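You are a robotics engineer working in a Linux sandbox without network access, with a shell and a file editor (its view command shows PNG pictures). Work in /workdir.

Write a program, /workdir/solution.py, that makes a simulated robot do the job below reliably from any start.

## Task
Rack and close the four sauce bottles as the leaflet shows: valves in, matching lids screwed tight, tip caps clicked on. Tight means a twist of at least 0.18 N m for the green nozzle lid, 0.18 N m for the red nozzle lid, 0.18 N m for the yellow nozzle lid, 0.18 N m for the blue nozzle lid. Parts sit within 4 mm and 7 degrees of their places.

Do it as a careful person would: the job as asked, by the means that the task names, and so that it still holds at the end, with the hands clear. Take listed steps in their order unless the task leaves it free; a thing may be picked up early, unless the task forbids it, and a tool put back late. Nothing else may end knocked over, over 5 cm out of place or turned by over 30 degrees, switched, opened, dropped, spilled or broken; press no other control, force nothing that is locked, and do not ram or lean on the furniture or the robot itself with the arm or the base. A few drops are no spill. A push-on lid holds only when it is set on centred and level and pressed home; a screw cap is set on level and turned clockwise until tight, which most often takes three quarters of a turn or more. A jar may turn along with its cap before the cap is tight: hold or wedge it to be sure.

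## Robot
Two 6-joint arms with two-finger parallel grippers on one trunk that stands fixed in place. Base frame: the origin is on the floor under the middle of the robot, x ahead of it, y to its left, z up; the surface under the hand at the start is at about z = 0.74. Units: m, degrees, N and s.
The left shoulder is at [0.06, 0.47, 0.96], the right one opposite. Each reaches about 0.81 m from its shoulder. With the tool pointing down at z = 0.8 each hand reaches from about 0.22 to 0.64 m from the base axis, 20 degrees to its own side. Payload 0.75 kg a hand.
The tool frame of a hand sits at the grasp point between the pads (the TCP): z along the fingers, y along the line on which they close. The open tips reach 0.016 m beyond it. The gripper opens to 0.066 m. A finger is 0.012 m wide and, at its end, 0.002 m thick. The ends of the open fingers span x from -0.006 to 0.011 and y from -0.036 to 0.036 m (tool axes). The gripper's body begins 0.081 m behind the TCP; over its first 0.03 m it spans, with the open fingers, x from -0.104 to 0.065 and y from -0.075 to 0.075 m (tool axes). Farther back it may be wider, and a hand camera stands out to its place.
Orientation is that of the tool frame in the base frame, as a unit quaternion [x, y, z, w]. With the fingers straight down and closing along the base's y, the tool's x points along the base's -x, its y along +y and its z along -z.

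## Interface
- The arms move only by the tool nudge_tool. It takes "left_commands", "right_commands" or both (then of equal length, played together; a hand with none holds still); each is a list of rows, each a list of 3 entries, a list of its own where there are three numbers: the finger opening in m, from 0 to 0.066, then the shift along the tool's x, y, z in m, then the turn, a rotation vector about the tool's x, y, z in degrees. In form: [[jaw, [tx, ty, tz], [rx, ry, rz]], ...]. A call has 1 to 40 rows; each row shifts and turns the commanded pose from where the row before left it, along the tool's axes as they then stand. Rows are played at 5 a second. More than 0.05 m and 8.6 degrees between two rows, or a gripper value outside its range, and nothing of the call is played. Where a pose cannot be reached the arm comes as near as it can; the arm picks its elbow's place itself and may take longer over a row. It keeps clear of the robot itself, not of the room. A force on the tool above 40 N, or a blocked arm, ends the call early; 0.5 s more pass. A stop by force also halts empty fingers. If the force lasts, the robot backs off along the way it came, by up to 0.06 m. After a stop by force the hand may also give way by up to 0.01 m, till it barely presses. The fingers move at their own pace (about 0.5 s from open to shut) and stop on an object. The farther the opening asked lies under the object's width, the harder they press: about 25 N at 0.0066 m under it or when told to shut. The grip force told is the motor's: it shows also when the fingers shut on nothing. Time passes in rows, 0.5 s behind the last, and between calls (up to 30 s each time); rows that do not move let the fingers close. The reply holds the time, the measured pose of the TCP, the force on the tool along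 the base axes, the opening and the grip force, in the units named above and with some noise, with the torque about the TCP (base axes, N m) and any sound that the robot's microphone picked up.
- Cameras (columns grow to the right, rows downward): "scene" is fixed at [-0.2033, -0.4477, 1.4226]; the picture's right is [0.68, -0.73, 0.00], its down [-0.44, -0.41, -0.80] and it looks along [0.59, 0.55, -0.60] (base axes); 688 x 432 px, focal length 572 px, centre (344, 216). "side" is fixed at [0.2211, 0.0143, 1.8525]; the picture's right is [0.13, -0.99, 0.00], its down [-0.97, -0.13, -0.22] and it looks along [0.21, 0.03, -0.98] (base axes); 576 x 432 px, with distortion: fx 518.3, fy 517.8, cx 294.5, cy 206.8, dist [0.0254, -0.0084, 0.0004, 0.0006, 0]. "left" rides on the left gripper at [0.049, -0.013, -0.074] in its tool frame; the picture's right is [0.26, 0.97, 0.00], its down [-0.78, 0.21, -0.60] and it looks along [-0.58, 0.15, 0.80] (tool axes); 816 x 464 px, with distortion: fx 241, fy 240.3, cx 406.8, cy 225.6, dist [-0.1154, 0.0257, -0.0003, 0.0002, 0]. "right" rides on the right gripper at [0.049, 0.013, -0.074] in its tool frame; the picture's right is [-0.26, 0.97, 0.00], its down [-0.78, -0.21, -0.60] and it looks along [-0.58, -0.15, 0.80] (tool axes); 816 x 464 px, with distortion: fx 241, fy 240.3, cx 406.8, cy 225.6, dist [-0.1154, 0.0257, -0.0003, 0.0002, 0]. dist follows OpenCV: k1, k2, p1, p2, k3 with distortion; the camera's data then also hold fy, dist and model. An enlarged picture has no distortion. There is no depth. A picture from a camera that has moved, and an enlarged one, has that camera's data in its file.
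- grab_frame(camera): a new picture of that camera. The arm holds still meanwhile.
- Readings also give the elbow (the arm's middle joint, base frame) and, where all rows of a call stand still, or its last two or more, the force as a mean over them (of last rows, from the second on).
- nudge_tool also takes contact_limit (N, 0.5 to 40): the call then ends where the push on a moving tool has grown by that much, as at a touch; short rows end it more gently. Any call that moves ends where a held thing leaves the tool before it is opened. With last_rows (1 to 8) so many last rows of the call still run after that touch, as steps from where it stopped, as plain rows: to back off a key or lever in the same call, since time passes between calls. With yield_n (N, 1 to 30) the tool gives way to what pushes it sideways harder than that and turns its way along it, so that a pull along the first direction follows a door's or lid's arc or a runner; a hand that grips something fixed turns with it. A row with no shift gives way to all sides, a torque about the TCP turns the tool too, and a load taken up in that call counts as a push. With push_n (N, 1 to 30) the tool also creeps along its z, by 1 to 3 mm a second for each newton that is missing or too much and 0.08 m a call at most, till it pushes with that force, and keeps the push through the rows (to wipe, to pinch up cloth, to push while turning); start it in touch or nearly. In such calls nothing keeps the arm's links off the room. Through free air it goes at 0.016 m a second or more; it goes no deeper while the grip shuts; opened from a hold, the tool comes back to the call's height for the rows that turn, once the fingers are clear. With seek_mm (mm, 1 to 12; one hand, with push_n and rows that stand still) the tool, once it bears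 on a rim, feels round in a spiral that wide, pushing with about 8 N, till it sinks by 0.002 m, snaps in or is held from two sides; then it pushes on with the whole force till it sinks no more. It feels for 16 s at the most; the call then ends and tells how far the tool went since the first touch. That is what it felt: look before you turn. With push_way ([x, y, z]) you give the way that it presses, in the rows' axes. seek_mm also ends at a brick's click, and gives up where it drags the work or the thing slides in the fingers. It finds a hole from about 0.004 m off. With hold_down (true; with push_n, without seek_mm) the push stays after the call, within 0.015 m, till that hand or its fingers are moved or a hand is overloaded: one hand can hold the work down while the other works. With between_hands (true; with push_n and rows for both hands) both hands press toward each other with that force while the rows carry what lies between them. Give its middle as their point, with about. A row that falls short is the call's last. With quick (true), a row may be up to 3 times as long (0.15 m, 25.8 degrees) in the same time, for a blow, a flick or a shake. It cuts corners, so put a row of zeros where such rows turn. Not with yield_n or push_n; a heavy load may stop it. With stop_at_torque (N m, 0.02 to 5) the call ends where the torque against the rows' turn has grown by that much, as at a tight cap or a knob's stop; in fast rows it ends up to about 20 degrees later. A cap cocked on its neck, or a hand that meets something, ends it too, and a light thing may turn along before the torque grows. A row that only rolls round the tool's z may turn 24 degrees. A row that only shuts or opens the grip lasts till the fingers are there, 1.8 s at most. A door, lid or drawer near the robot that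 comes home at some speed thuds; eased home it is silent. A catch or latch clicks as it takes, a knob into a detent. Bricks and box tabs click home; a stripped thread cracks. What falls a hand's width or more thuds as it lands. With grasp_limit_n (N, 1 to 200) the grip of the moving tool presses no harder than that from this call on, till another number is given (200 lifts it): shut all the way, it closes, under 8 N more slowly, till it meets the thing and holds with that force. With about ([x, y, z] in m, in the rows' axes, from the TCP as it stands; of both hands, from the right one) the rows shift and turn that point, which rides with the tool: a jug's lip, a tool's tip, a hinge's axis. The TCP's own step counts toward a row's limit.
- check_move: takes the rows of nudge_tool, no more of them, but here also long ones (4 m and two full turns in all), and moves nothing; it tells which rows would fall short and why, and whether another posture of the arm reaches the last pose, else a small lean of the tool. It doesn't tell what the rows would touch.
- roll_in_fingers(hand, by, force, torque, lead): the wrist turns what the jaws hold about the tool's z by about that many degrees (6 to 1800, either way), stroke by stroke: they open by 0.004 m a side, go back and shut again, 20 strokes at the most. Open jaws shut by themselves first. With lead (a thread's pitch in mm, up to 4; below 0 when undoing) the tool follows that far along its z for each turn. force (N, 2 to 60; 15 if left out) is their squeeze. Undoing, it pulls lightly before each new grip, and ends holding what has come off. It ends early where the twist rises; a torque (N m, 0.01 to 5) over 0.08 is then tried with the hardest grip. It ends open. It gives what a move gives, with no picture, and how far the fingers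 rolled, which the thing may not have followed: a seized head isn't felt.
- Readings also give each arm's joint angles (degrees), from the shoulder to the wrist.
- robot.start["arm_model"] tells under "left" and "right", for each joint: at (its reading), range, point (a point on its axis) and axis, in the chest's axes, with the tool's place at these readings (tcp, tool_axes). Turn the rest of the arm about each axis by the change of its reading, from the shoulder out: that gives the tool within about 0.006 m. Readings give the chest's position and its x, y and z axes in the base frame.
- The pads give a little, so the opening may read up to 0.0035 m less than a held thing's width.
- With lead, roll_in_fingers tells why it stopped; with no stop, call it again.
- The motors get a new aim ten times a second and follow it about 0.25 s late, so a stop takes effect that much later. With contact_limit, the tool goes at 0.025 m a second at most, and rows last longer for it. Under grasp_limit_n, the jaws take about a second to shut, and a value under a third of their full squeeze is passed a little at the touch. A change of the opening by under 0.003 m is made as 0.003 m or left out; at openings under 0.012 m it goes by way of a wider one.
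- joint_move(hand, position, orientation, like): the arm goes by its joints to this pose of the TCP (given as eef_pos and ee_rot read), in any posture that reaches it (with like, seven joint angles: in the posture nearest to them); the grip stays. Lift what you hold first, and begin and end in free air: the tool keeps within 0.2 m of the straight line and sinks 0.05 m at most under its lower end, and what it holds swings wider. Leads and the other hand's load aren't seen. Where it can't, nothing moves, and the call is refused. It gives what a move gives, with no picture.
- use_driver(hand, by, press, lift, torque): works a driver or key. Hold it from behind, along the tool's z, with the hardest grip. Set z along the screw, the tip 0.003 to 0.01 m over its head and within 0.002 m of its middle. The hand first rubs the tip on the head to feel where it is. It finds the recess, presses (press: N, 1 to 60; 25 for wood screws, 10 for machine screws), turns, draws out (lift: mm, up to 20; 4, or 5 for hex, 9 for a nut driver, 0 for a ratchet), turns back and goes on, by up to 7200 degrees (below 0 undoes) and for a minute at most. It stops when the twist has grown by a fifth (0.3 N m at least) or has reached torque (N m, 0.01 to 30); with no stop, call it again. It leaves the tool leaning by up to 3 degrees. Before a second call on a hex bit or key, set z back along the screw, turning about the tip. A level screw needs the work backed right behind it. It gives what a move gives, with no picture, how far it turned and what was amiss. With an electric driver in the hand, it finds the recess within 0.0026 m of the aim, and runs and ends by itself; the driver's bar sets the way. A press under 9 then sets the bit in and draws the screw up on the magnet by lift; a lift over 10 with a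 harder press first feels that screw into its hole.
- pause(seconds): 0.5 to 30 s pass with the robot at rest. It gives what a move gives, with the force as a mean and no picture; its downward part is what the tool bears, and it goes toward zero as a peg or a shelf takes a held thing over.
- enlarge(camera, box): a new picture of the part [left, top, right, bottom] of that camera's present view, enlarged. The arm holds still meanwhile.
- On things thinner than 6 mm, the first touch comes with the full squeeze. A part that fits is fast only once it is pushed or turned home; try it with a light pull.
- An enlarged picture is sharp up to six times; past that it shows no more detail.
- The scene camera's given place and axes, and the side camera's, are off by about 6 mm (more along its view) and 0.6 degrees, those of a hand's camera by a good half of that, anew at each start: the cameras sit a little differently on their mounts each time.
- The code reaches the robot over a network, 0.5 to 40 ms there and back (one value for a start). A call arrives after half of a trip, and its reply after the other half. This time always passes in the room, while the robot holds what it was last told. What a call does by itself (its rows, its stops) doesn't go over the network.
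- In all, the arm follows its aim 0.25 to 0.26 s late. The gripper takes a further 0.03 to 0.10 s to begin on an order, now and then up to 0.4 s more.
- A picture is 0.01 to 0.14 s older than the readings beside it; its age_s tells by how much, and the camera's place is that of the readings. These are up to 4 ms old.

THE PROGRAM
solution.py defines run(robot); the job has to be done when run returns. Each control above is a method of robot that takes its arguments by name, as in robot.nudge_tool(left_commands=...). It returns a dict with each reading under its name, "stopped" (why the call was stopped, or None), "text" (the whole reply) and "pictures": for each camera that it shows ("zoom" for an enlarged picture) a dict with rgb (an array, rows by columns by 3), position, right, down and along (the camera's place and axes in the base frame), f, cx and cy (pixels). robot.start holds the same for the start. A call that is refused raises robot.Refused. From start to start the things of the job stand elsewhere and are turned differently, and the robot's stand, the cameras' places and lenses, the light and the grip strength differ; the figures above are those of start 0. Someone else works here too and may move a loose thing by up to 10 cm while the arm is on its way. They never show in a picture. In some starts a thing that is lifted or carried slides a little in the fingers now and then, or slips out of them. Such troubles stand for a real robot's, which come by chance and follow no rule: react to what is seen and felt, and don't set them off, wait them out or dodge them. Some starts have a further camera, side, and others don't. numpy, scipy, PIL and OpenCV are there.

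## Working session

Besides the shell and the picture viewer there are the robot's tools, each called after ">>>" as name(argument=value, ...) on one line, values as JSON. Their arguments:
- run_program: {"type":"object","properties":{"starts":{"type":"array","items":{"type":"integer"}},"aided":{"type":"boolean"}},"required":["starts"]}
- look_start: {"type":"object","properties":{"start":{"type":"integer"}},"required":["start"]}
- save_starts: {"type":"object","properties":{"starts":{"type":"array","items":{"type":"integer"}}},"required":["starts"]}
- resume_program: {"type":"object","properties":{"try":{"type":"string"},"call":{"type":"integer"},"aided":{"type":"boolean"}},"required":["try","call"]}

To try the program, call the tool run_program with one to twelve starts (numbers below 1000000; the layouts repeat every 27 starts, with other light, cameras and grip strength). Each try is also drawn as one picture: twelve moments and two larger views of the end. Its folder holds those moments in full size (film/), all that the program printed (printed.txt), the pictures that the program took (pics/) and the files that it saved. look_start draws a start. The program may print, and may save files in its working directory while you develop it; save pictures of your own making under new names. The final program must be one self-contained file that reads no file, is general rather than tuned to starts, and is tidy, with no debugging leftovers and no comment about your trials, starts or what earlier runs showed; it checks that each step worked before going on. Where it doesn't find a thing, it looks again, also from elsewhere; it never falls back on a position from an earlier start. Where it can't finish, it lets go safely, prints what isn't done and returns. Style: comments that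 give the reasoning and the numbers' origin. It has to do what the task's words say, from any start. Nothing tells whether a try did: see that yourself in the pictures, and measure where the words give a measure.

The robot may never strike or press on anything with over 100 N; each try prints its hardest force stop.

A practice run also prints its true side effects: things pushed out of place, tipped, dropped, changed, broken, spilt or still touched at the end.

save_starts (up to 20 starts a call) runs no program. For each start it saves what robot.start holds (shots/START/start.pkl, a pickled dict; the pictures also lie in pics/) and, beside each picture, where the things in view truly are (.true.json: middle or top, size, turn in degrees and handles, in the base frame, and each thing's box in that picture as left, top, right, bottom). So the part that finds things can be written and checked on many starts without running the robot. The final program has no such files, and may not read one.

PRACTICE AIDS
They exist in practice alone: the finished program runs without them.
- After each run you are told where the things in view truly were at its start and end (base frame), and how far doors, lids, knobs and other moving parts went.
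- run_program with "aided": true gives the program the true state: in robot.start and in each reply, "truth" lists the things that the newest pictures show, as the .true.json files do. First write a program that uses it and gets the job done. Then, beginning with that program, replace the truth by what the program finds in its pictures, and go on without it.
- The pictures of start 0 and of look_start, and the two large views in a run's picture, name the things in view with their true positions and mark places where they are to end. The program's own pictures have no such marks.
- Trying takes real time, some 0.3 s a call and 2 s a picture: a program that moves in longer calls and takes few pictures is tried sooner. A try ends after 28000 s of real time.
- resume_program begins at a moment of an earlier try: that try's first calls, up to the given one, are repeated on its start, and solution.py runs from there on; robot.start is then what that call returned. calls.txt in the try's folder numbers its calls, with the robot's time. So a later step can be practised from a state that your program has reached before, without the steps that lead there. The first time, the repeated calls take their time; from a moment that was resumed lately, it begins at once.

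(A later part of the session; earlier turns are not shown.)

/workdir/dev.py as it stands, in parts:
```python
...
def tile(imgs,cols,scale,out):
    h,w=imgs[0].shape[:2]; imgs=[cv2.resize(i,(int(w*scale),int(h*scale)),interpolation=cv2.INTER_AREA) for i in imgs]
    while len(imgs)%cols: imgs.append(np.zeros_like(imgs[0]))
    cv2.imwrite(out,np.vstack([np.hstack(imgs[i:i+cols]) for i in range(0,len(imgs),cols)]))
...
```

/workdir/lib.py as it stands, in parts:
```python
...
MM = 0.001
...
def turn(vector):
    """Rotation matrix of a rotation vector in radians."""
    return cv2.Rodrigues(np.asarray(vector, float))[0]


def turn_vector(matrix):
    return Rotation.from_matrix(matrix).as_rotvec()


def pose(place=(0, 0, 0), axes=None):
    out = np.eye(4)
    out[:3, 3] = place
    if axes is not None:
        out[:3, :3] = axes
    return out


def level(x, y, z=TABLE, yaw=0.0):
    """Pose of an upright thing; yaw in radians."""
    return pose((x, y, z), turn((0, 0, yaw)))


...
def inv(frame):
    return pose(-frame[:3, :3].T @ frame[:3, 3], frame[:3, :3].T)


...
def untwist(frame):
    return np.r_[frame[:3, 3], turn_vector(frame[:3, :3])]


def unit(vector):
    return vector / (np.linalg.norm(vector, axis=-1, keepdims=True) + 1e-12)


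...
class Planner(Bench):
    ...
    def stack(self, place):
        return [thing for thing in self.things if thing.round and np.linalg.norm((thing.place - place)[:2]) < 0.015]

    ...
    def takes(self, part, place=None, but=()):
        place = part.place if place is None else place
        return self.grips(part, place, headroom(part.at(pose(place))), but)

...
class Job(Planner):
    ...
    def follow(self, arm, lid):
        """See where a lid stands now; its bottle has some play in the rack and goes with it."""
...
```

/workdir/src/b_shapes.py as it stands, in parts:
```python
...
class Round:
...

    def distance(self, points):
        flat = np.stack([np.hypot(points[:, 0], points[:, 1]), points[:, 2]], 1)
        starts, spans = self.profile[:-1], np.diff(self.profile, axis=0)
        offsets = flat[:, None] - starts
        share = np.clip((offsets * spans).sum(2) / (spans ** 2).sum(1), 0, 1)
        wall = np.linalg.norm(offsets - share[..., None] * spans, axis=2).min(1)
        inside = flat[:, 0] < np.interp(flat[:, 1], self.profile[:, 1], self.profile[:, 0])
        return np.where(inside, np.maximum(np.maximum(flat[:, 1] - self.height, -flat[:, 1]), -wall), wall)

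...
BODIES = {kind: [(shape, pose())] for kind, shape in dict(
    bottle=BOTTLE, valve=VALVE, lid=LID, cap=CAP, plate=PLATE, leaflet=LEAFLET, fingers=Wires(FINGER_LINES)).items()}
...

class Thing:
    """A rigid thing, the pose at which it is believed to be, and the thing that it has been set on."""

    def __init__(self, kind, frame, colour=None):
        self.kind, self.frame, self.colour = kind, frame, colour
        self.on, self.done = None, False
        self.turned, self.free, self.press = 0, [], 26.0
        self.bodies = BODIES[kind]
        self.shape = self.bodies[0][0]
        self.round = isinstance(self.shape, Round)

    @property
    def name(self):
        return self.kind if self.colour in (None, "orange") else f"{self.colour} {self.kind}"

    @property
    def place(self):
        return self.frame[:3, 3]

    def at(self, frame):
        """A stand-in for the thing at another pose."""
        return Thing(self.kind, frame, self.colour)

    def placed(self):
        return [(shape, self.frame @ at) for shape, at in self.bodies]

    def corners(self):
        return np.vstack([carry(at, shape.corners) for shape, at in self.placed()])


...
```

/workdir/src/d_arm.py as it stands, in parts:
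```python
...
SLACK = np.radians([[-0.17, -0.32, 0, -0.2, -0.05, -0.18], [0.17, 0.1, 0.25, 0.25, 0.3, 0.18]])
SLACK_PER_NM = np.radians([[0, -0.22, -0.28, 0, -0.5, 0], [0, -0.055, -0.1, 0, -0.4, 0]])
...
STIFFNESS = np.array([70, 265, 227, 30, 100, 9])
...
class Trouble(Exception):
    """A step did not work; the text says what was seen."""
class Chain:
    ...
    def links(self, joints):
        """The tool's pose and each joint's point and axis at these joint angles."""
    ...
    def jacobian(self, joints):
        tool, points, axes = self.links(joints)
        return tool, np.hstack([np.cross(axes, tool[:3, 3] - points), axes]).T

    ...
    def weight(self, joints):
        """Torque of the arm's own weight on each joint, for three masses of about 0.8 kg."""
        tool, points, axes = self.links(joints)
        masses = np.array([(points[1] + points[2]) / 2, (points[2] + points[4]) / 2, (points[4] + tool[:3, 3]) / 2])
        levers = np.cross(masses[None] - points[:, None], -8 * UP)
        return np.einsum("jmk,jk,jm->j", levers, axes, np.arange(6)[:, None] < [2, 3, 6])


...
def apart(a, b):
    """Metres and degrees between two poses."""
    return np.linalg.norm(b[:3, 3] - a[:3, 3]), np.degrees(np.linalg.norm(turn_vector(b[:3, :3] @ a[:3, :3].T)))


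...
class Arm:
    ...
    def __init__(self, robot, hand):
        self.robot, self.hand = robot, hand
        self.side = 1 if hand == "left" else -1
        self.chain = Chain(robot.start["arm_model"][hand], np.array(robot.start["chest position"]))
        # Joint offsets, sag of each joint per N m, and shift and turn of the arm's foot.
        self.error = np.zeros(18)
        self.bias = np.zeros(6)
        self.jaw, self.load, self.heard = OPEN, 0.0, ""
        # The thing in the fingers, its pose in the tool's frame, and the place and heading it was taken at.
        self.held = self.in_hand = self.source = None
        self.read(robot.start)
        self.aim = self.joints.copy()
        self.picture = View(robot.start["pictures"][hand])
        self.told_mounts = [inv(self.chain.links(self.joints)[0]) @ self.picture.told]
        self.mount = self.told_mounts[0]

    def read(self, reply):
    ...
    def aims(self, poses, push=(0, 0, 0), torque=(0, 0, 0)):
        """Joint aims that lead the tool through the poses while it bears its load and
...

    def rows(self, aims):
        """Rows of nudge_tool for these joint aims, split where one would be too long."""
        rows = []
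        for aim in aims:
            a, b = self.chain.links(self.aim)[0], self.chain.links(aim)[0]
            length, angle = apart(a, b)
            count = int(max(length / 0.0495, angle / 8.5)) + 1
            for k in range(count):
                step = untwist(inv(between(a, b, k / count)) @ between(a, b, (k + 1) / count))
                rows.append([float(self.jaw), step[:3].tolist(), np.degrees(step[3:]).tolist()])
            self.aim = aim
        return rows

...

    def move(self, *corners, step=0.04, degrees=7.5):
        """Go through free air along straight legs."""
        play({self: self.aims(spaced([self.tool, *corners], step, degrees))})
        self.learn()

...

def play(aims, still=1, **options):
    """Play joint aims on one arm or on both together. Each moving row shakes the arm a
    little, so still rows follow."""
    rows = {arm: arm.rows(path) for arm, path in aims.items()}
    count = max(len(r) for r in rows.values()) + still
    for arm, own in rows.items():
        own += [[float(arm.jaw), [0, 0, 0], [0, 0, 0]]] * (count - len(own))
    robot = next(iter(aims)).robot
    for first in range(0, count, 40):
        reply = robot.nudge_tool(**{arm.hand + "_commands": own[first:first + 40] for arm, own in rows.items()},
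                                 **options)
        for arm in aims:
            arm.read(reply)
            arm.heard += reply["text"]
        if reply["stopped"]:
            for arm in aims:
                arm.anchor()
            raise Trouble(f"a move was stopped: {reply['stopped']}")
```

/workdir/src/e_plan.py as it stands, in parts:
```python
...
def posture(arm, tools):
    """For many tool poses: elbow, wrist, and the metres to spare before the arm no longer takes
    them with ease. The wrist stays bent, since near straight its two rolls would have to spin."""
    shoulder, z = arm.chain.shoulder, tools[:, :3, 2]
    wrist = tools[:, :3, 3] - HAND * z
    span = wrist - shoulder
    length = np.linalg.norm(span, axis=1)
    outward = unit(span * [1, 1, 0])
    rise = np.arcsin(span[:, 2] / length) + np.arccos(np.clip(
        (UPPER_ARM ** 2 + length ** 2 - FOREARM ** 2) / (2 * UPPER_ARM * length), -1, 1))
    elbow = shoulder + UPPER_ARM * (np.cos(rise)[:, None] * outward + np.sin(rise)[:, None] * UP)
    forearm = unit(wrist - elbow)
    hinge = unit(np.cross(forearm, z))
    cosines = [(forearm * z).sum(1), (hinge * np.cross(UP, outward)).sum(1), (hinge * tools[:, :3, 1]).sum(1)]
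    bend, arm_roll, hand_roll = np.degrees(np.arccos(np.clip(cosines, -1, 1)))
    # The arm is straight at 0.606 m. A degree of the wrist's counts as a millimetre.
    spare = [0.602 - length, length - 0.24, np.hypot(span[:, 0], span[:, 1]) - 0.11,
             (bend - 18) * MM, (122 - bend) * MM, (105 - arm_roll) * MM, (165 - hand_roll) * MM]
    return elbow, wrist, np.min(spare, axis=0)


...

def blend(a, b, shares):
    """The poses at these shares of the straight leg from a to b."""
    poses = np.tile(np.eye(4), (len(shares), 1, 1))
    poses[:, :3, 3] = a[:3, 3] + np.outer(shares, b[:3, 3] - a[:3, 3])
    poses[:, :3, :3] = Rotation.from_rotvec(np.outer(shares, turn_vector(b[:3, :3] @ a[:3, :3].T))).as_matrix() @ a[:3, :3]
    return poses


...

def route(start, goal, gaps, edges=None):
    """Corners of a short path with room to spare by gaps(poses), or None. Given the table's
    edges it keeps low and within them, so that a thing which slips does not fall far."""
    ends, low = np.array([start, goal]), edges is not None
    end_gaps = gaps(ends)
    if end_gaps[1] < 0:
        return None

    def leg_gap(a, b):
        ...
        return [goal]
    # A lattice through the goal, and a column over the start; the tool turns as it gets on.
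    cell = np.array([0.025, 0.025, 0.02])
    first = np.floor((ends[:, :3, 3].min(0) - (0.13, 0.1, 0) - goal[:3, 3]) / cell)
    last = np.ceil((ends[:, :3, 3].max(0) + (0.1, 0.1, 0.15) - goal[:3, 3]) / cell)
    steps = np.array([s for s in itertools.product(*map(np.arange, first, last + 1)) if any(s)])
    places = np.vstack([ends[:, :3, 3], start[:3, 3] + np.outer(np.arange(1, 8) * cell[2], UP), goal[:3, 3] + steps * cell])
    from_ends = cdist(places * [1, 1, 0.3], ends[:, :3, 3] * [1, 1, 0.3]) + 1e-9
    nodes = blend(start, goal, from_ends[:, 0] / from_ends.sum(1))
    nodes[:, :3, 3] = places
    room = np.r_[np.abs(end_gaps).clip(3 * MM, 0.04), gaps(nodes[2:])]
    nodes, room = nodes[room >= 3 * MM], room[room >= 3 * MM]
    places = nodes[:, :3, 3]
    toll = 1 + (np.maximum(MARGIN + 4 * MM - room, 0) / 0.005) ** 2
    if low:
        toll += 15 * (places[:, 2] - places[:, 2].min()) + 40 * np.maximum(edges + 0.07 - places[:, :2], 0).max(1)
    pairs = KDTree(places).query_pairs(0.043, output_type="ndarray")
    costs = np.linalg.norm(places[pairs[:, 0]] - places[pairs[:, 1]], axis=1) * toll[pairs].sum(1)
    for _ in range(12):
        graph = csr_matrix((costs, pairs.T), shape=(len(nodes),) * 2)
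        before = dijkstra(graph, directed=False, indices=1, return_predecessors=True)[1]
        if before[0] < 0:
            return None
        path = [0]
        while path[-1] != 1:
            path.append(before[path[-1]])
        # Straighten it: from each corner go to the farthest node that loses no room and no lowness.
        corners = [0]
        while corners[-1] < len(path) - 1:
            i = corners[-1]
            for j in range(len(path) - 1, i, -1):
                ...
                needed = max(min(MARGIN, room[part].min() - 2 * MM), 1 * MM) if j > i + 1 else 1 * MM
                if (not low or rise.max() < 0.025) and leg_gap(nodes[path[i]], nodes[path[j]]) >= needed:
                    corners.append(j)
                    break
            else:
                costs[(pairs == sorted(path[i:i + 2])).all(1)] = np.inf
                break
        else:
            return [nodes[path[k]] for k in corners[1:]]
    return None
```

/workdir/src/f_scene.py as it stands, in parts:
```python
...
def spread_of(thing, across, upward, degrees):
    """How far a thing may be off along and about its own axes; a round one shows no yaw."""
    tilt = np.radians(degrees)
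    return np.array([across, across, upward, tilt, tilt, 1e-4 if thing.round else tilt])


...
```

```bash
cd /workdir && rm -rf src_old && cp -r src src_old && python3 - <<'E'
import re
def sub(f,a,b,n=1):
    s=open(f).read(); assert s.count(a)>=1,(f,a[:60]); open(f,'w').write(s.replace(a,b) if n==0 else s.replace(a,b,n))

# shapes
sub('src/b_shapes.py','''    def distance(self, points):
        flat = np.stack(''','''    def resting(self, degrees):
        """Its pose on the ground at that angle from upright: its middle over the origin, its top toward x."""
        angle = np.radians(degrees)
        sine, cosine = np.sin(angle), np.cos(angle)
        return pose((-sine * self.height / 2, 0, (self.profile @ (sine, -cosine)).max()), turn((0, angle, 0)))

    def distance(self, points):
        flat = np.stack(''')
s=open('src/b_shapes.py').read(); i=s.index('class Thing:'); j=s.index('    def placed(self):')
s=s[:i]+'''class Thing:
    """A rigid thing, the pose at which it is believed to be, and the thing that it has been set on."""

    def __init__(self, kind, frame, colour=None, angle=0):
        self.kind, self.colour = kind, colour
        self.on, self.done = None, False
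        self.shape = BODIES[kind][0][0]
        self.round = isinstance(self.shape, Round)
        self.lay(frame, angle)

    def lay(self, frame, angle=0):
        """A toppled part keeps a level frame on the table, in which it rests at that angle from upright."""
        self.frame, self.angle = frame, angle
        self.bodies = [(self.shape, self.shape.resting(angle))] if angle else BODIES[self.kind]

    @property
    def name(self):
        return self.kind if self.colour in (None, "orange") else f"{self.colour} {self.kind}"

    @property
    def place(self):
        return self.frame[:3, 3]

    def at(self, frame, angle=0):
        """A stand-in for the thing at another pose."""
        return Thing(self.kind, frame, self.colour, angle)

'''+s[j:]
open('src/b_shapes.py','w').write(s)

# arm
s=open('src/d_arm.py').read()
i=s.index('    def rows(self, aims):'); j=s.index('    def move(self, *corners')
s=s[:i]+'''    def rows_needed(self, aim):
        """How many rows the way to a joint aim takes. The elbow's friction reads as a force on the tool
        that grows with its speed and as the arm gets straight: some 32 N at the pace allowed here."""
        (a, _, _), (b, points, _) = self.chain.links(self.aim), self.chain.links(aim)
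        length, angle = apart(a, b)
        bend = np.degrees(np.arccos(unit(points[2] - points[1]) @ unit(points[4] - points[2])))
        return int(max(length / 0.046, angle / 8.2, np.degrees(abs(aim - self.aim)[2]) / max(2, (bend - 22) / 4))) + 1

    def rows(self, aim, count):
        """So many rows of nudge_tool that lead to a joint aim."""
        poses = [self.chain.links(joints)[0] for joints in np.linspace(self.aim, aim, count + 1)]
        steps = [untwist(inv(a) @ b).round(9) for a, b in itertools.pairwise(poses)]
        self.aim = aim
        return [[float(self.jaw), step[:3].tolist(), np.degrees(step[3:]).tolist()] for step in steps]

    def anchor(self):
        """Tell the arm its aim outright: at the start and after a stop it is not known."""
        slack = SLACK + SLACK_PER_NM * self.chain.weight(self.joints)
        self.aim = self.joints + slack.mean(0) + self.chain.jacobian(self.joints)[1][2] * self.load / STIFFNESS
        goal = self.chain.links(self.aim)[0]
        try:
            self.read(self.robot.joint_move(hand=self.hand, position=goal[:3, 3].tolist(), like=self.angles,
                                            orientation=Rotation.from_matrix(goal[:3, :3]).as_quat().tolist()))
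        except self.robot.Refused:
            self.aim = self.joints

'''+s[j:]
i=s.index('def play(aims')
s=s[:i]+'''def play(aims, still=1, **options):
    """Play joint aims on one arm or on both in step. Each moving row shakes the arm a
    little, so still rows follow."""
    rows = {arm: [] for arm in aims}
    for k in range(max(map(len, aims.values())) + still):
        goals = {arm: path[k] if k < len(path) else arm.aim for arm, path in aims.items()}
        count = max(arm.rows_needed(goal) for arm, goal in goals.items())
        for arm, goal in goals.items():
            rows[arm] += arm.rows(goal, count)
    robot = arm.robot
    for first in range(0, len(rows[arm]), 40):
        try:
            reply = robot.nudge_tool(**{arm.hand + "_commands": own[first:first + 40] for arm, own in rows.items()},
                                     **options)
        except robot.Refused as refusal:
            raise Trouble(f"a move was refused: {refusal}") from None
        for arm in aims:
            arm.read(reply)
            arm.heard += reply["text"]
        if reply["stopped"]:
            raise Trouble(f"a move was stopped: {reply['stopped']}")
'''
s=s.replace('''        # The thing in the fingers, its pose in the tool's frame, and the place and heading it was taken at.
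        self.held = self.in_hand = self.source = None
''','''        # The thing in the fingers, its pose in the tool's frame, and its pose and width when it was taken.
        self.held = self.in_hand = self.source = self.taken_at = None
''')
open('src/d_arm.py','w').write(s)

# plan
sub('src/e_plan.py','''    # The arm is straight at 0.606 m. A degree of the wrist's counts as a millimetre.
    spare = [0.602 - length, length - 0.24, np.hypot(span[:, 0], span[:, 1]) - 0.11,
             (bend - 18) * MM, (122 - bend) * MM, (105 - arm_roll) * MM, (165 - hand_roll) * MM]''','''    # The arm is straight at 0.606 m, and its shoulder ends 9 degrees over level. A degree of the
    # shoulder's counts as 3 mm, one of the wrist's as 1 mm.
    spare = [0.602 - length, length - 0.24, np.hypot(span[:, 0], span[:, 1]) - 0.11, (np.degrees(rise) - 11) * 3 * MM,
             (bend - 18) * MM, (122 - bend) * MM, (105 - arm_roll) * MM, (165 - hand_roll) * MM]''')
sub('src/e_plan.py','''def blend(a, b, shares):
    """The poses at these shares of the straight leg from a to b."""
    poses = np.tile(np.eye(4), (len(shares), 1, 1))
    poses[:, :3, 3] = a[:3, 3] + np.outer(shares, b[:3, 3] - a[:3, 3])
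    poses[:, :3, :3] = Rotation.from_rotvec(np.outer(shares, turn_vector(b[:3, :3] @ a[:3, :3].T))).as_matrix() @ a[:3, :3]
    return poses''','''def blend(a, b, shares, long_way=False):
    """The poses at these shares of the straight leg from a to b, turning the short or the long way round."""
    vector = turn_vector(b[:3, :3] @ a[:3, :3].T)
    poses = np.tile(np.eye(4), (len(shares), 1, 1))
    poses[:, :3, 3] = a[:3, 3] + np.outer(shares, b[:3, 3] - a[:3, 3])
    poses[:, :3, :3] = Rotation.from_rotvec(np.outer(shares, vector - 2 * np.pi * long_way * unit(vector))).as_matrix() @ a[:3, :3]
    return poses''')
sub('src/e_plan.py','def route(start, goal, gaps, edges=None):','def route(start, goal, gaps, edges=None, long_way=False):')
sub('src/e_plan.py','nodes = blend(start, goal, from_ends[:, 0] / from_ends.sum(1))','nodes = blend(start, goal, from_ends[:, 0] / from_ends.sum(1), long_way)')
sub('src/e_plan.py','''        if before[0] < 0:
            return None''','''        if before[0] < 0:
            break''')
sub('src/e_plan.py','''            return [nodes[path[k]] for k in corners[1:]]
    return None''','''            return [nodes[path[k]] for k in corners[1:]]
    # The short way round may lead through the end of the wrist's range.
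    return None if long_way or apart(start, goal)[1] < 90 else route(start, goal, gaps, edges, True)''')
sub('src/f_scene.py','''    """How far a thing may be off along and about its own axes; a round one shows no yaw."""
    tilt = np.radians(degrees)
    return np.array([across, across, upward, tilt, tilt, 1e-4 if thing.round else tilt])''','''    """How far a thing may be off along and about its own axes. A round one shows
    no yaw on its end, and may have rolled round by 10 degrees on its side."""
    yaw = degrees if not thing.round else 10 if thing.angle % 180 else 0.005
    return np.r_[across, across, upward, np.radians([degrees, degrees, yaw])]''')
E
ls runs/032_start9/pics | sed -n 140,175p | tr '\n' ' '; ls runs/032_start9/job*pkl | tr '\n' ' '; grep -n "SEEK" runs/032_start9/dev.txt | head
```

```text
1082_right.png 1084_right.json 1084_right.png 1086_right.json 1086_right.png 1088_right.json 1088_right.png 1090_right.json 1090_right.png 1092_right.json 1092_right.png 1097_zoom.json 1097_zoom.png 1100_zoom.json 1100_zoom.png 1113_zoom.json 1113_zoom.png 1114_zoom.json 1114_zoom.png 1124_zoom.json 1124_zoom.png 1127_zoom.json 1127_zoom.png 112_zoom.json 112_zoom.png 1140_zoom.json 1140_zoom.png 1141_zoom.json 1141_zoom.png 1143_left.json 1143_left.png 1145_left.json 1145_left.png 1147_left.json 1147_left.png 1149_left.json runs/032_start9/job_bottleblue_149.pkl runs/032_start9/job_bottleblue_210.pkl runs/032_start9/job_bottleblue_262.pkl runs/032_start9/job_bottleblue_351.pkl runs/032_start9/job_bottleblue_431.pkl runs/032_start9/job_bottleblue_510.pkl runs/032_start9/job_bottlegreen_126.pkl runs/032_start9/job_bottlered_73.pkl runs/032_start9/job_bottleyellow_184.pkl runs/032_start9/job_bottleyellow_238.pkl runs/032_start9/job_bottleyellow_97.pkl runs/032_start9/job_capred_1501.pkl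 runs/032_start9/job_lidgreen_1030.pkl runs/032_start9/job_lidgreen_1156.pkl runs/032_start9/job_lidgreen_1262.pkl runs/032_start9/job_lidgreen_1368.pkl runs/032_start9/job_lidgreen_1474.pkl runs/032_start9/job_lidgreen_836.pkl runs/032_start9/job_lidred_1058.pkl runs/032_start9/job_lidred_664.pkl runs/032_start9/job_lidred_918.pkl runs/032_start9/job_lidyellow_1183.pkl runs/032_start9/job_lidyellow_1289.pkl runs/032_start9/job_lidyellow_1395.pkl runs/032_start9/job_lidyellow_754.pkl runs/032_start9/job_lidyellow_939.pkl runs/032_start9/job_platered_44.pkl runs/032_start9/job_valvegreen_636.pkl runs/032_start9/job_valvered_589.pkl runs/032_start9/job_valveyellow_614.pkl 171:[279] SEEK ['blue bottle']
178:[351] SEEK ['blue bottle']
187:[431] SEEK ['blue bottle']
196:[510] SEEK ['blue bottle']
292:[764] SEEK ['blue bottle', 'yellow lid']
349:[958] SEEK ['blue bottle', 'yellow lid']
377:[1077] SEEK ['blue bottle', 'yellow lid']
400:[1183] SEEK ['blue bottle', 'yellow lid']
423:[1289] SEEK ['blue bottle', 'yellow lid']
446:[1395] SEEK ['blue bottle', 'yellow lid']
```

```bash
cd /workdir && ls && wc -l src/*.py src_old/*.py && cat src/a_geom.py src/b_shapes.py
```

```text
ba.pkl
ba.py
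build.sh
cl.py
dev.py
exp
fingers.pkl
ksim.py
lib.py
mont.py
pics
plot.py
prof_init.pkl
racks.pkl
replay.py
runs
shots
solution.py
src
src_old
start0
stops.py
t1.py
t10.py
t11.py
t12.py
t13.py
t14.py
t15.py
t16.py
t17.py
t2.py
t20.py
t21.py
t22.py
t23.py
t24.py
t3.py
t30.py
t31.py
t32.py
t33.py
t34.py
t4.py
t40.py
t41.py
t42.py
t43.py
t44.py
t5.py
t50.py
t51.py
t52.py
t53.py
t54.py
t55.py
t6.py
t7.py
t8.py
t9.py
v
wide.pkl
worlds
    77 src/a_geom.py
   267 src/b_shapes.py
   228 src/c_vision.py
   262 src/d_arm.py
   168 src/e_plan.py
   231 src/f_scene.py
   273 src/g_bench.py
   202 src/h_work.py
   472 src/i_job.py
    77 src_old/a_geom.py
   257 src_old/b_shapes.py
   228 src_old/c_vision.py
   254 src_old/d_arm.py
   165 src_old/e_plan.py
   230 src_old/f_scene.py
   273 src_old/g_bench.py
   202 src_old/h_work.py
   472 src_old/i_job.py
  4338 total
import copy
import functools
import itertools

import cv2
import numpy as np
from scipy.sparse import csr_matrix
from scipy.sparse.csgraph import dijkstra
from scipy.spatial import ConvexHull, KDTree
from scipy.spatial.distance import cdist
from scipy.spatial.transform import Rotation

MM = 0.001
UP = np.array([0.0, 0.0, 1.0])
TABLE = 0.74


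# ---------------------------------------------------------------- rigid poses

def turn(vector):
    """Rotation matrix of a rotation vector in radians."""
    return cv2.Rodrigues(np.asarray(vector, float))[0]


def turn_vector(matrix):
    return Rotation.from_matrix(matrix).as_rotvec()


def pose(place=(0, 0, 0), axes=None):
    out = np.eye(4)
    out[:3, 3] = place
    if axes is not None:
        out[:3, :3] = axes
    return out


def level(x, y, z=TABLE, yaw=0.0):
    """Pose of an upright thing; yaw in radians."""
    return pose((x, y, z), turn((0, 0, yaw)))


def raised(frame, height):
    return pose(UP * height) @ frame


def inv(frame):
    return pose(-frame[:3, :3].T @ frame[:3, 3], frame[:3, :3].T)


def carry(frame, points):
    return np.asarray(points, float) @ frame[:3, :3].T + frame[:3, 3]


def twist(delta):
    """Pose of a shift (first three numbers) and a rotation vector (last three)."""
    return pose(delta[:3], turn(delta[3:]))


def untwist(frame):
    return np.r_[frame[:3, 3], turn_vector(frame[:3, :3])]


def unit(vector):
    return vector / (np.linalg.norm(vector, axis=-1, keepdims=True) + 1e-12)


def lean(frame):
    """Degrees between a frame's z and the vertical."""
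    return np.degrees(np.arccos(np.clip(frame[2, 2], -1, 1)))


def tool_axes(heading, tilt):
    """Tool axes with level jaws, tilted from straight down toward the heading (degrees)."""
    a, t = np.radians([heading, tilt])
    z = np.array([np.sin(t) * np.cos(a), np.sin(t) * np.sin(a), -np.cos(t)])
    y = np.array([-np.sin(a), np.cos(a), 0.0])
    return np.column_stack([np.cross(y, z), y, z])


# --------------------------------------------------------------------- shapes
# Every shape gives, in its own frame: edges(eye), the points and tangents of its edges as
# seen from eye; hides(eye, points), which points it covers; distance(points), how far
# they are from it; and corners, which enclose it. A part's skin dots its outside.

def line_edges(a, b, step):
    a, b = np.asarray(a, float), np.asarray(b, float)
    count = max(2, int(np.linalg.norm(b - a) / step))
    share = (np.arange(count)[:, None] + 0.5) / count
    return a + share * (b - a), np.tile(unit(b - a), (count, 1))


def ring_edges(centre, radius, step):
    angle = np.linspace(0, 2 * np.pi, max(12, int(2 * np.pi * radius / step)), endpoint=False)
    c, s = np.cos(angle), np.sin(angle)
    return np.add(centre, radius * np.c_[c, s, 0 * c]), np.c_[-s, c, 0 * c]


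def loop_edges(corners, step):
    return [line_edges(a, b, step) for a, b in zip(corners, np.roll(corners, -1, axis=0))]


def join(edges):
    return np.vstack([e[0] for e in edges]), np.vstack([e[1] for e in edges])


class Round:
    """A body of revolution. profile: (radius, height) from the foot up;
    rings: the circles that show as edges; bore: one inside its mouth; all in mm."""

    def __init__(self, profile, rings, bore=None):
        self.bore = None if bore is None else np.array(bore) * MM
        self.profile = np.array(profile, float) * MM
        self.rings = np.array(rings, float) * MM
        self.radius = self.profile[:, 0].max()
        self.height = self.profile[-1, 1]
        self.corners = self.circles(self.profile)
        heights = np.linspace(0, self.height, int(self.height / 0.02) + 2)
        self.skin = np.vstack([(0, 0, 0), self.circles([self.profile[self.profile[:, 0].argmax()]]),
                               self.circles(zip(np.interp(heights, *self.profile.T[::-1]), heights))])

    @staticmethod
    def circles(sections):
        return np.array([(r * np.cos(a), r * np.sin(a), z) for r, z in sections for a in np.arange(8) * np.pi / 4])

    def resting(self, degrees):
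        """Its pose on the ground at that angle from upright: its middle over the origin, its top toward x."""
        angle = np.radians(degrees)
        sine, cosine = np.sin(angle), np.cos(angle)
        return pose((-sine * self.height / 2, 0, (self.profile @ (sine, -cosine)).max()), turn((0, angle, 0)))

    def distance(self, points):
        flat = np.stack([np.hypot(points[:, 0], points[:, 1]), points[:, 2]], 1)
        starts, spans = self.profile[:-1], np.diff(self.profile, axis=0)
        offsets = flat[:, None] - starts
        share = np.clip((offsets * spans).sum(2) / (spans ** 2).sum(1), 0, 1)
        wall = np.linalg.norm(offsets - share[..., None] * spans, axis=2).min(1)
        inside = flat[:, 0] < np.interp(flat[:, 1], self.profile[:, 1], self.profile[:, 0])
        return np.where(inside, np.maximum(np.maximum(flat[:, 1] - self.height, -flat[:, 1]), -wall), wall)

    def edges(self, eye, step):
        found = [ring_edges((0, 0, z), r, step) for r, z in self.rings]
        far, bearing = np.hypot(eye[0], eye[1]), np.arctan2(eye[1], eye[0])
        for (r0, z0), (r1, z1) in zip(self.profile, self.profile[1:]):
            if z1 - z0 < 1.5 * MM:
                continue
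            # The outline of a cone lies where its normal is square to the line of sight.
            cosine = (r0 + (r1 - r0) / (z1 - z0) * (eye[2] - z0)) / max(far, 1e-9)
            if abs(cosine) < 1:
                for angle in (bearing - np.arccos(cosine), bearing + np.arccos(cosine)):
                    c, s = np.cos(angle), np.sin(angle)
                    found.append(line_edges((r0 * c, r0 * s, z0), (r1 * c, r1 * s, z1), step))
        points, tangents = join(found)
        seen = ~self.hides(eye, points, -0.08 * MM)
        found = [(points[seen], tangents[seen])]
        if self.bore is not None and eye[2] > self.height:
            points, tangents = ring_edges((0, 0, self.bore[1]), self.bore[0], step)
            mouth = points + (eye - points) * (self.height - self.bore[1]) / (eye[2] - self.bore[1])
            seen = np.hypot(mouth[:, 0], mouth[:, 1]) < self.bore[0] + 1 * MM
            found.append((points[seen], tangents[seen]))
        return join(found)

    def hides(self, eye, points, margin):
        ray = eye - points
        rise = np.where(np.abs(ray[:, 2]) < 1e-9, 1e-9, ray[:, 2])
        hidden = np.zeros(len(points), bool)
        for (r0, z0), (r1, z1) in zip(self.profile, self.profile[1:]):
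            if z1 - z0 < 0.2 * MM:
                continue
            ends = (np.array([[z0 - margin], [z1 + margin]]) - points[:, 2]) / rise
            first, last = np.maximum(ends.min(0), 0), np.minimum(ends.max(0), 1)
            slope = (r1 - r0) / (z1 - z0)
            radius, growth = r0 + margin + slope * (points[:, 2] - z0), slope * rise
            # Squared distance from the axis less squared radius is a parabola along the ray.
            a = (ray[:, :2] ** 2).sum(1) - growth ** 2
            b = (points[:, :2] * ray[:, :2]).sum(1) - radius * growth
            c = (points[:, :2] ** 2).sum(1) - radius ** 2
            for t in (first, last, np.clip(-b / np.where(a > 1e-12, a, 1e-12), first, last)):
                hidden |= (first < last) & (a * t * t + 2 * b * t + c < 0)
        return hidden


class Slab:
    """A flat part: an outline (counter-clockwise), round holes (x, y, radius)
    and printed rectangles (x0, x1, y0, y1) on its top, all in mm."""

    def __init__(self, outline, height, holes=(), prints=(), walls=True):
        self.outline = np.array(outline, float) * MM
        self.height = height * MM
        self.holes = np.array(holes, float).reshape(-1, 3) * MM
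        self.prints = np.array(prints, float).reshape(-1, 4) * MM
        self.walls = walls
        self.corners = np.array([(x, y, z) for x, y in self.outline for z in (0, self.height)])
        self.skin = np.vstack([self.corners, join(loop_edges(self.corners[::2], 0.015))[0]])
        # Each outline here is a union of rectangles that straddle the line y = 0.
        spans = [(half, self.outline[np.abs(self.outline[:, 1]) >= half, 0])
                 for half in np.unique(np.abs(self.outline[:, 1]))]
        self.boxes = [(np.array([xs.min(), -half, 0]), np.array([xs.max(), half, self.height])) for half, xs in spans]

    def distance(self, points):
        beyond = [np.maximum(low - points, points - high) for low, high in self.boxes]
        return np.min([np.linalg.norm(np.maximum(b, 0), axis=1) + np.minimum(b.max(1), 0) for b in beyond], axis=0)

    def edges(self, eye, step):
        found = []
        for z in (self.height, 0.0) if self.walls else (self.height,):
            found += loop_edges(np.c_[self.outline, np.full(len(self.outline), z)], step)
            found += [ring_edges((x, y, z), r, step) for x, y, r in self.holes]
        for x0, x1, y0, y1 in self.prints:
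            corners = np.c_[[x0, x1, x1, x0], [y0, y0, y1, y1], np.full(4, self.height)]
            found += loop_edges(corners, step)
        points, tangents = join(found)
        seen = ~self.hides(eye, points, -0.1 * MM)
        return points[seen], tangents[seen]

    def covers(self, xy, margin):
        inside = np.zeros(len(xy), bool)
        for low, high in self.boxes:
            inside |= ((xy > low[:2] - margin) & (xy < high[:2] + margin)).all(1)
        for x, y, r in self.holes:
            inside &= np.hypot(xy[:, 0] - x, xy[:, 1] - y) > r - margin
        return inside

    def hides(self, eye, points, margin):
        ray = eye - points
        rise = np.where(np.abs(ray[:, 2]) < 1e-9, 1e-9, ray[:, 2])
        hidden = np.zeros(len(points), bool)
        for z in np.array([0.02, 0.25, 0.5, 0.75, 0.98]) * self.height:
            t = (z - points[:, 2]) / rise
            hidden |= (t > 0) & (t < 1) & self.covers(points[:, :2] + t[:, None] * ray[:, :2], margin)
        return hidden


class Block:
    """A convex body given by its corners, with the lines (two ends each) that show as edges; in mm."""

    def __init__(self, corners, lines=()):
        self.corners = np.array(corners, float) * MM
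        self.planes = np.unique(ConvexHull(self.corners).equations.round(7), axis=0)
        self.lines = np.array(lines, float) * MM

    def distance(self, points):
        return (points @ self.planes[:, :3].T + self.planes[:, 3]).max(1)

    def edges(self, eye, step):
        return join([line_edges(a, b, step) for a, b in self.lines])

    def hides(self, eye, points, margin):
        depth = points @ self.planes[:, :3].T + self.planes[:, 3] - margin
        rate = (eye - points) @ self.planes[:, :3].T
        t = -depth / np.where(np.abs(rate) < 1e-12, 1e-12, rate)
        enter = np.where(rate < 0, t, 0).max(1)
        leave = np.where(rate >= 0, t, 1).min(1)
        return np.maximum(enter, 0) < np.minimum(leave, 1)


# The parts' sizes in mm, measured in enlarged pictures from several sides.
BOTTLE = Round([(27.5, 0), (27.5, 106.1), (21, 117.4), (21, 133.3), (20.1, 134)],
               [(27.5, 0), (27.5, 91.9), (27.5, 106.1), (21, 117.4), (21, 133.3), (18.5, 134)], bore=(17, 132.5))
VALVE = Round([(16, 0), (16.5, 8.9), (20.6, 8.9), (20.6, 10.9), (7, 10.9), (7, 20.9), (6, 21.9)],
              [(16, 0), (20.6, 8.9), (20.6, 10.9), (7, 10.9), (7, 20.9), (6, 21.9)])
LID = Round([(25.3, 0), (25.3, 16.8), (24.6, 17.8), (13.45, 17.8), (11.1, 27.4), (4, 41.9), (4, 51), (2.6, 52.9)],
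            [(25.3, 0), (25.3, 16.8), (24.6, 17.8), (13.45, 17.8), (4, 41.9), (2.6, 52.9)])
CAP = Round([(7.95, 0), (7.95, 10.1), (7.1, 18.3), (6.3, 19)], [(7.95, 0), (7.1, 18.3)])
POST = Round([(7.9, 0), (7.9, 42.5), (4.45, 42.5), (4.45, 57.2), (2.5, 61)], [(7.9, 0), (7.9, 42.5)])

# The rack's frame: on the table midway between the posts, y along them, x away from the robot.
SLOTS = np.array([108, 36, -36, -108]) * MM
POSTS = np.array([162, -162]) * MM
BASE = Slab([(-61.6, -177.5), (41.3, -177.5), (41.3, 177.5), (-61.6, 177.5)], 9,
            prints=[(-59.3, -40.7, y - 33, y + 33) for y in SLOTS / MM], walls=False)
PLATE = Slab([(-35.9, -144), (-14.9, -144), (-14.9, -178), (14.9, -178), (14.9, -144), (35.9, -144),
              (35.9, 144), (14.9, 144), (14.9, 178), (-14.9, 178), (-14.9, 144), (-35.9, 144)], 10,
             holes=[(0, y, 28.45) for y in SLOTS / MM] + [(0, y, 5.2) for y in POSTS / MM])

# The leaflet: an A3 card that leans back by 30 degrees on a prop, from the middle of its foot.
CARD = [(0, 210, 0), (0, -210, 0), (148.5, -210, 257), (148.5, 210, 257)]
LEAFLET = Block(CARD + [(180, 210, 0), (180, -210, 0)], [(CARD[k - 1], CARD[k]) for k in range(4)])


def finger(side, sections):
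    """A piece of a shut finger from its sections (z, least x, most x, least y, most y) in the tool's frame."""
    return side, Block([(x, side * y, z) for z, x0, x1, y0, y1 in sections for x in (x0, x1) for y in (y0, y1)])


# What the fingers hide from the hand's camera: a blade and a thick root each.
FINGERS = [finger(side, sections) for side in (1, -1) for sections in (
    [(16, -1.3, 8.7, 0, 2.3), (-40, -23, 19, 6, 25)], [(-36, -24, 21, 5, 29), (-50, -30, 27, 6, 31), (-80, -30, 27, 6, 31)])]

# The fingers' outline against the table, wide open: the tip's edge, the far inner and the near outer edge.
FINGER_LINES = [[(x, side * (33 + y), z) for x, y, z in ends] for side in (1, -1) for ends in (
    [(-0.94, 0, 16), (8.65, 0, 16)], [(-0.94, 0, 16), (-10.15, 2.57, -10)], [(8.65, 2.59, 16), (13.99, 13.92, -10)])]


class Wires:
    """Lines (two ends each, in mm) that hide nothing."""

    def __init__(self, lines):
        self.lines = np.array(lines, float) * MM
        self.corners = self.lines.reshape(-1, 3)

    edges = Block.edges


BODIES = {kind: [(shape, pose())] for kind, shape in dict(
    bottle=BOTTLE, valve=VALVE, lid=LID, cap=CAP, plate=PLATE, leaflet=LEAFLET, fingers=Wires(FINGER_LINES)).items()}
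BODIES["rack"] = [(BASE, pose())] + [(POST, pose((0, y, BASE.height))) for y in POSTS]


class Thing:
    """A rigid thing, the pose at which it is believed to be, and the thing that it has been set on."""

    def __init__(self, kind, frame, colour=None, angle=0):
        self.kind, self.colour = kind, colour
        self.on, self.done = None, False
        self.shape = BODIES[kind][0][0]
        self.round = isinstance(self.shape, Round)
        self.lay(frame, angle)

    def lay(self, frame, angle=0):
        """A toppled part keeps a level frame on the table, in which it rests at that angle from upright."""
        self.frame, self.angle = frame, angle
        self.bodies = [(self.shape, self.shape.resting(angle))] if angle else BODIES[self.kind]

    @property
    def name(self):
        return self.kind if self.colour in (None, "orange") else f"{self.colour} {self.kind}"

    @property
    def place(self):
        return self.frame[:3, 3]

    def at(self, frame, angle=0):
        """A stand-in for the thing at another pose."""
        return Thing(self.kind, frame, self.colour, angle)

    def placed(self):
        return [(shape, self.frame @ at) for shape, at in self.bodies]

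    def corners(self):
        return np.vstack([carry(at, shape.corners) for shape, at in self.placed()])


def bodies_of(things, but=()):
    return [body for thing in things if thing not in but for body in thing.placed()]
```

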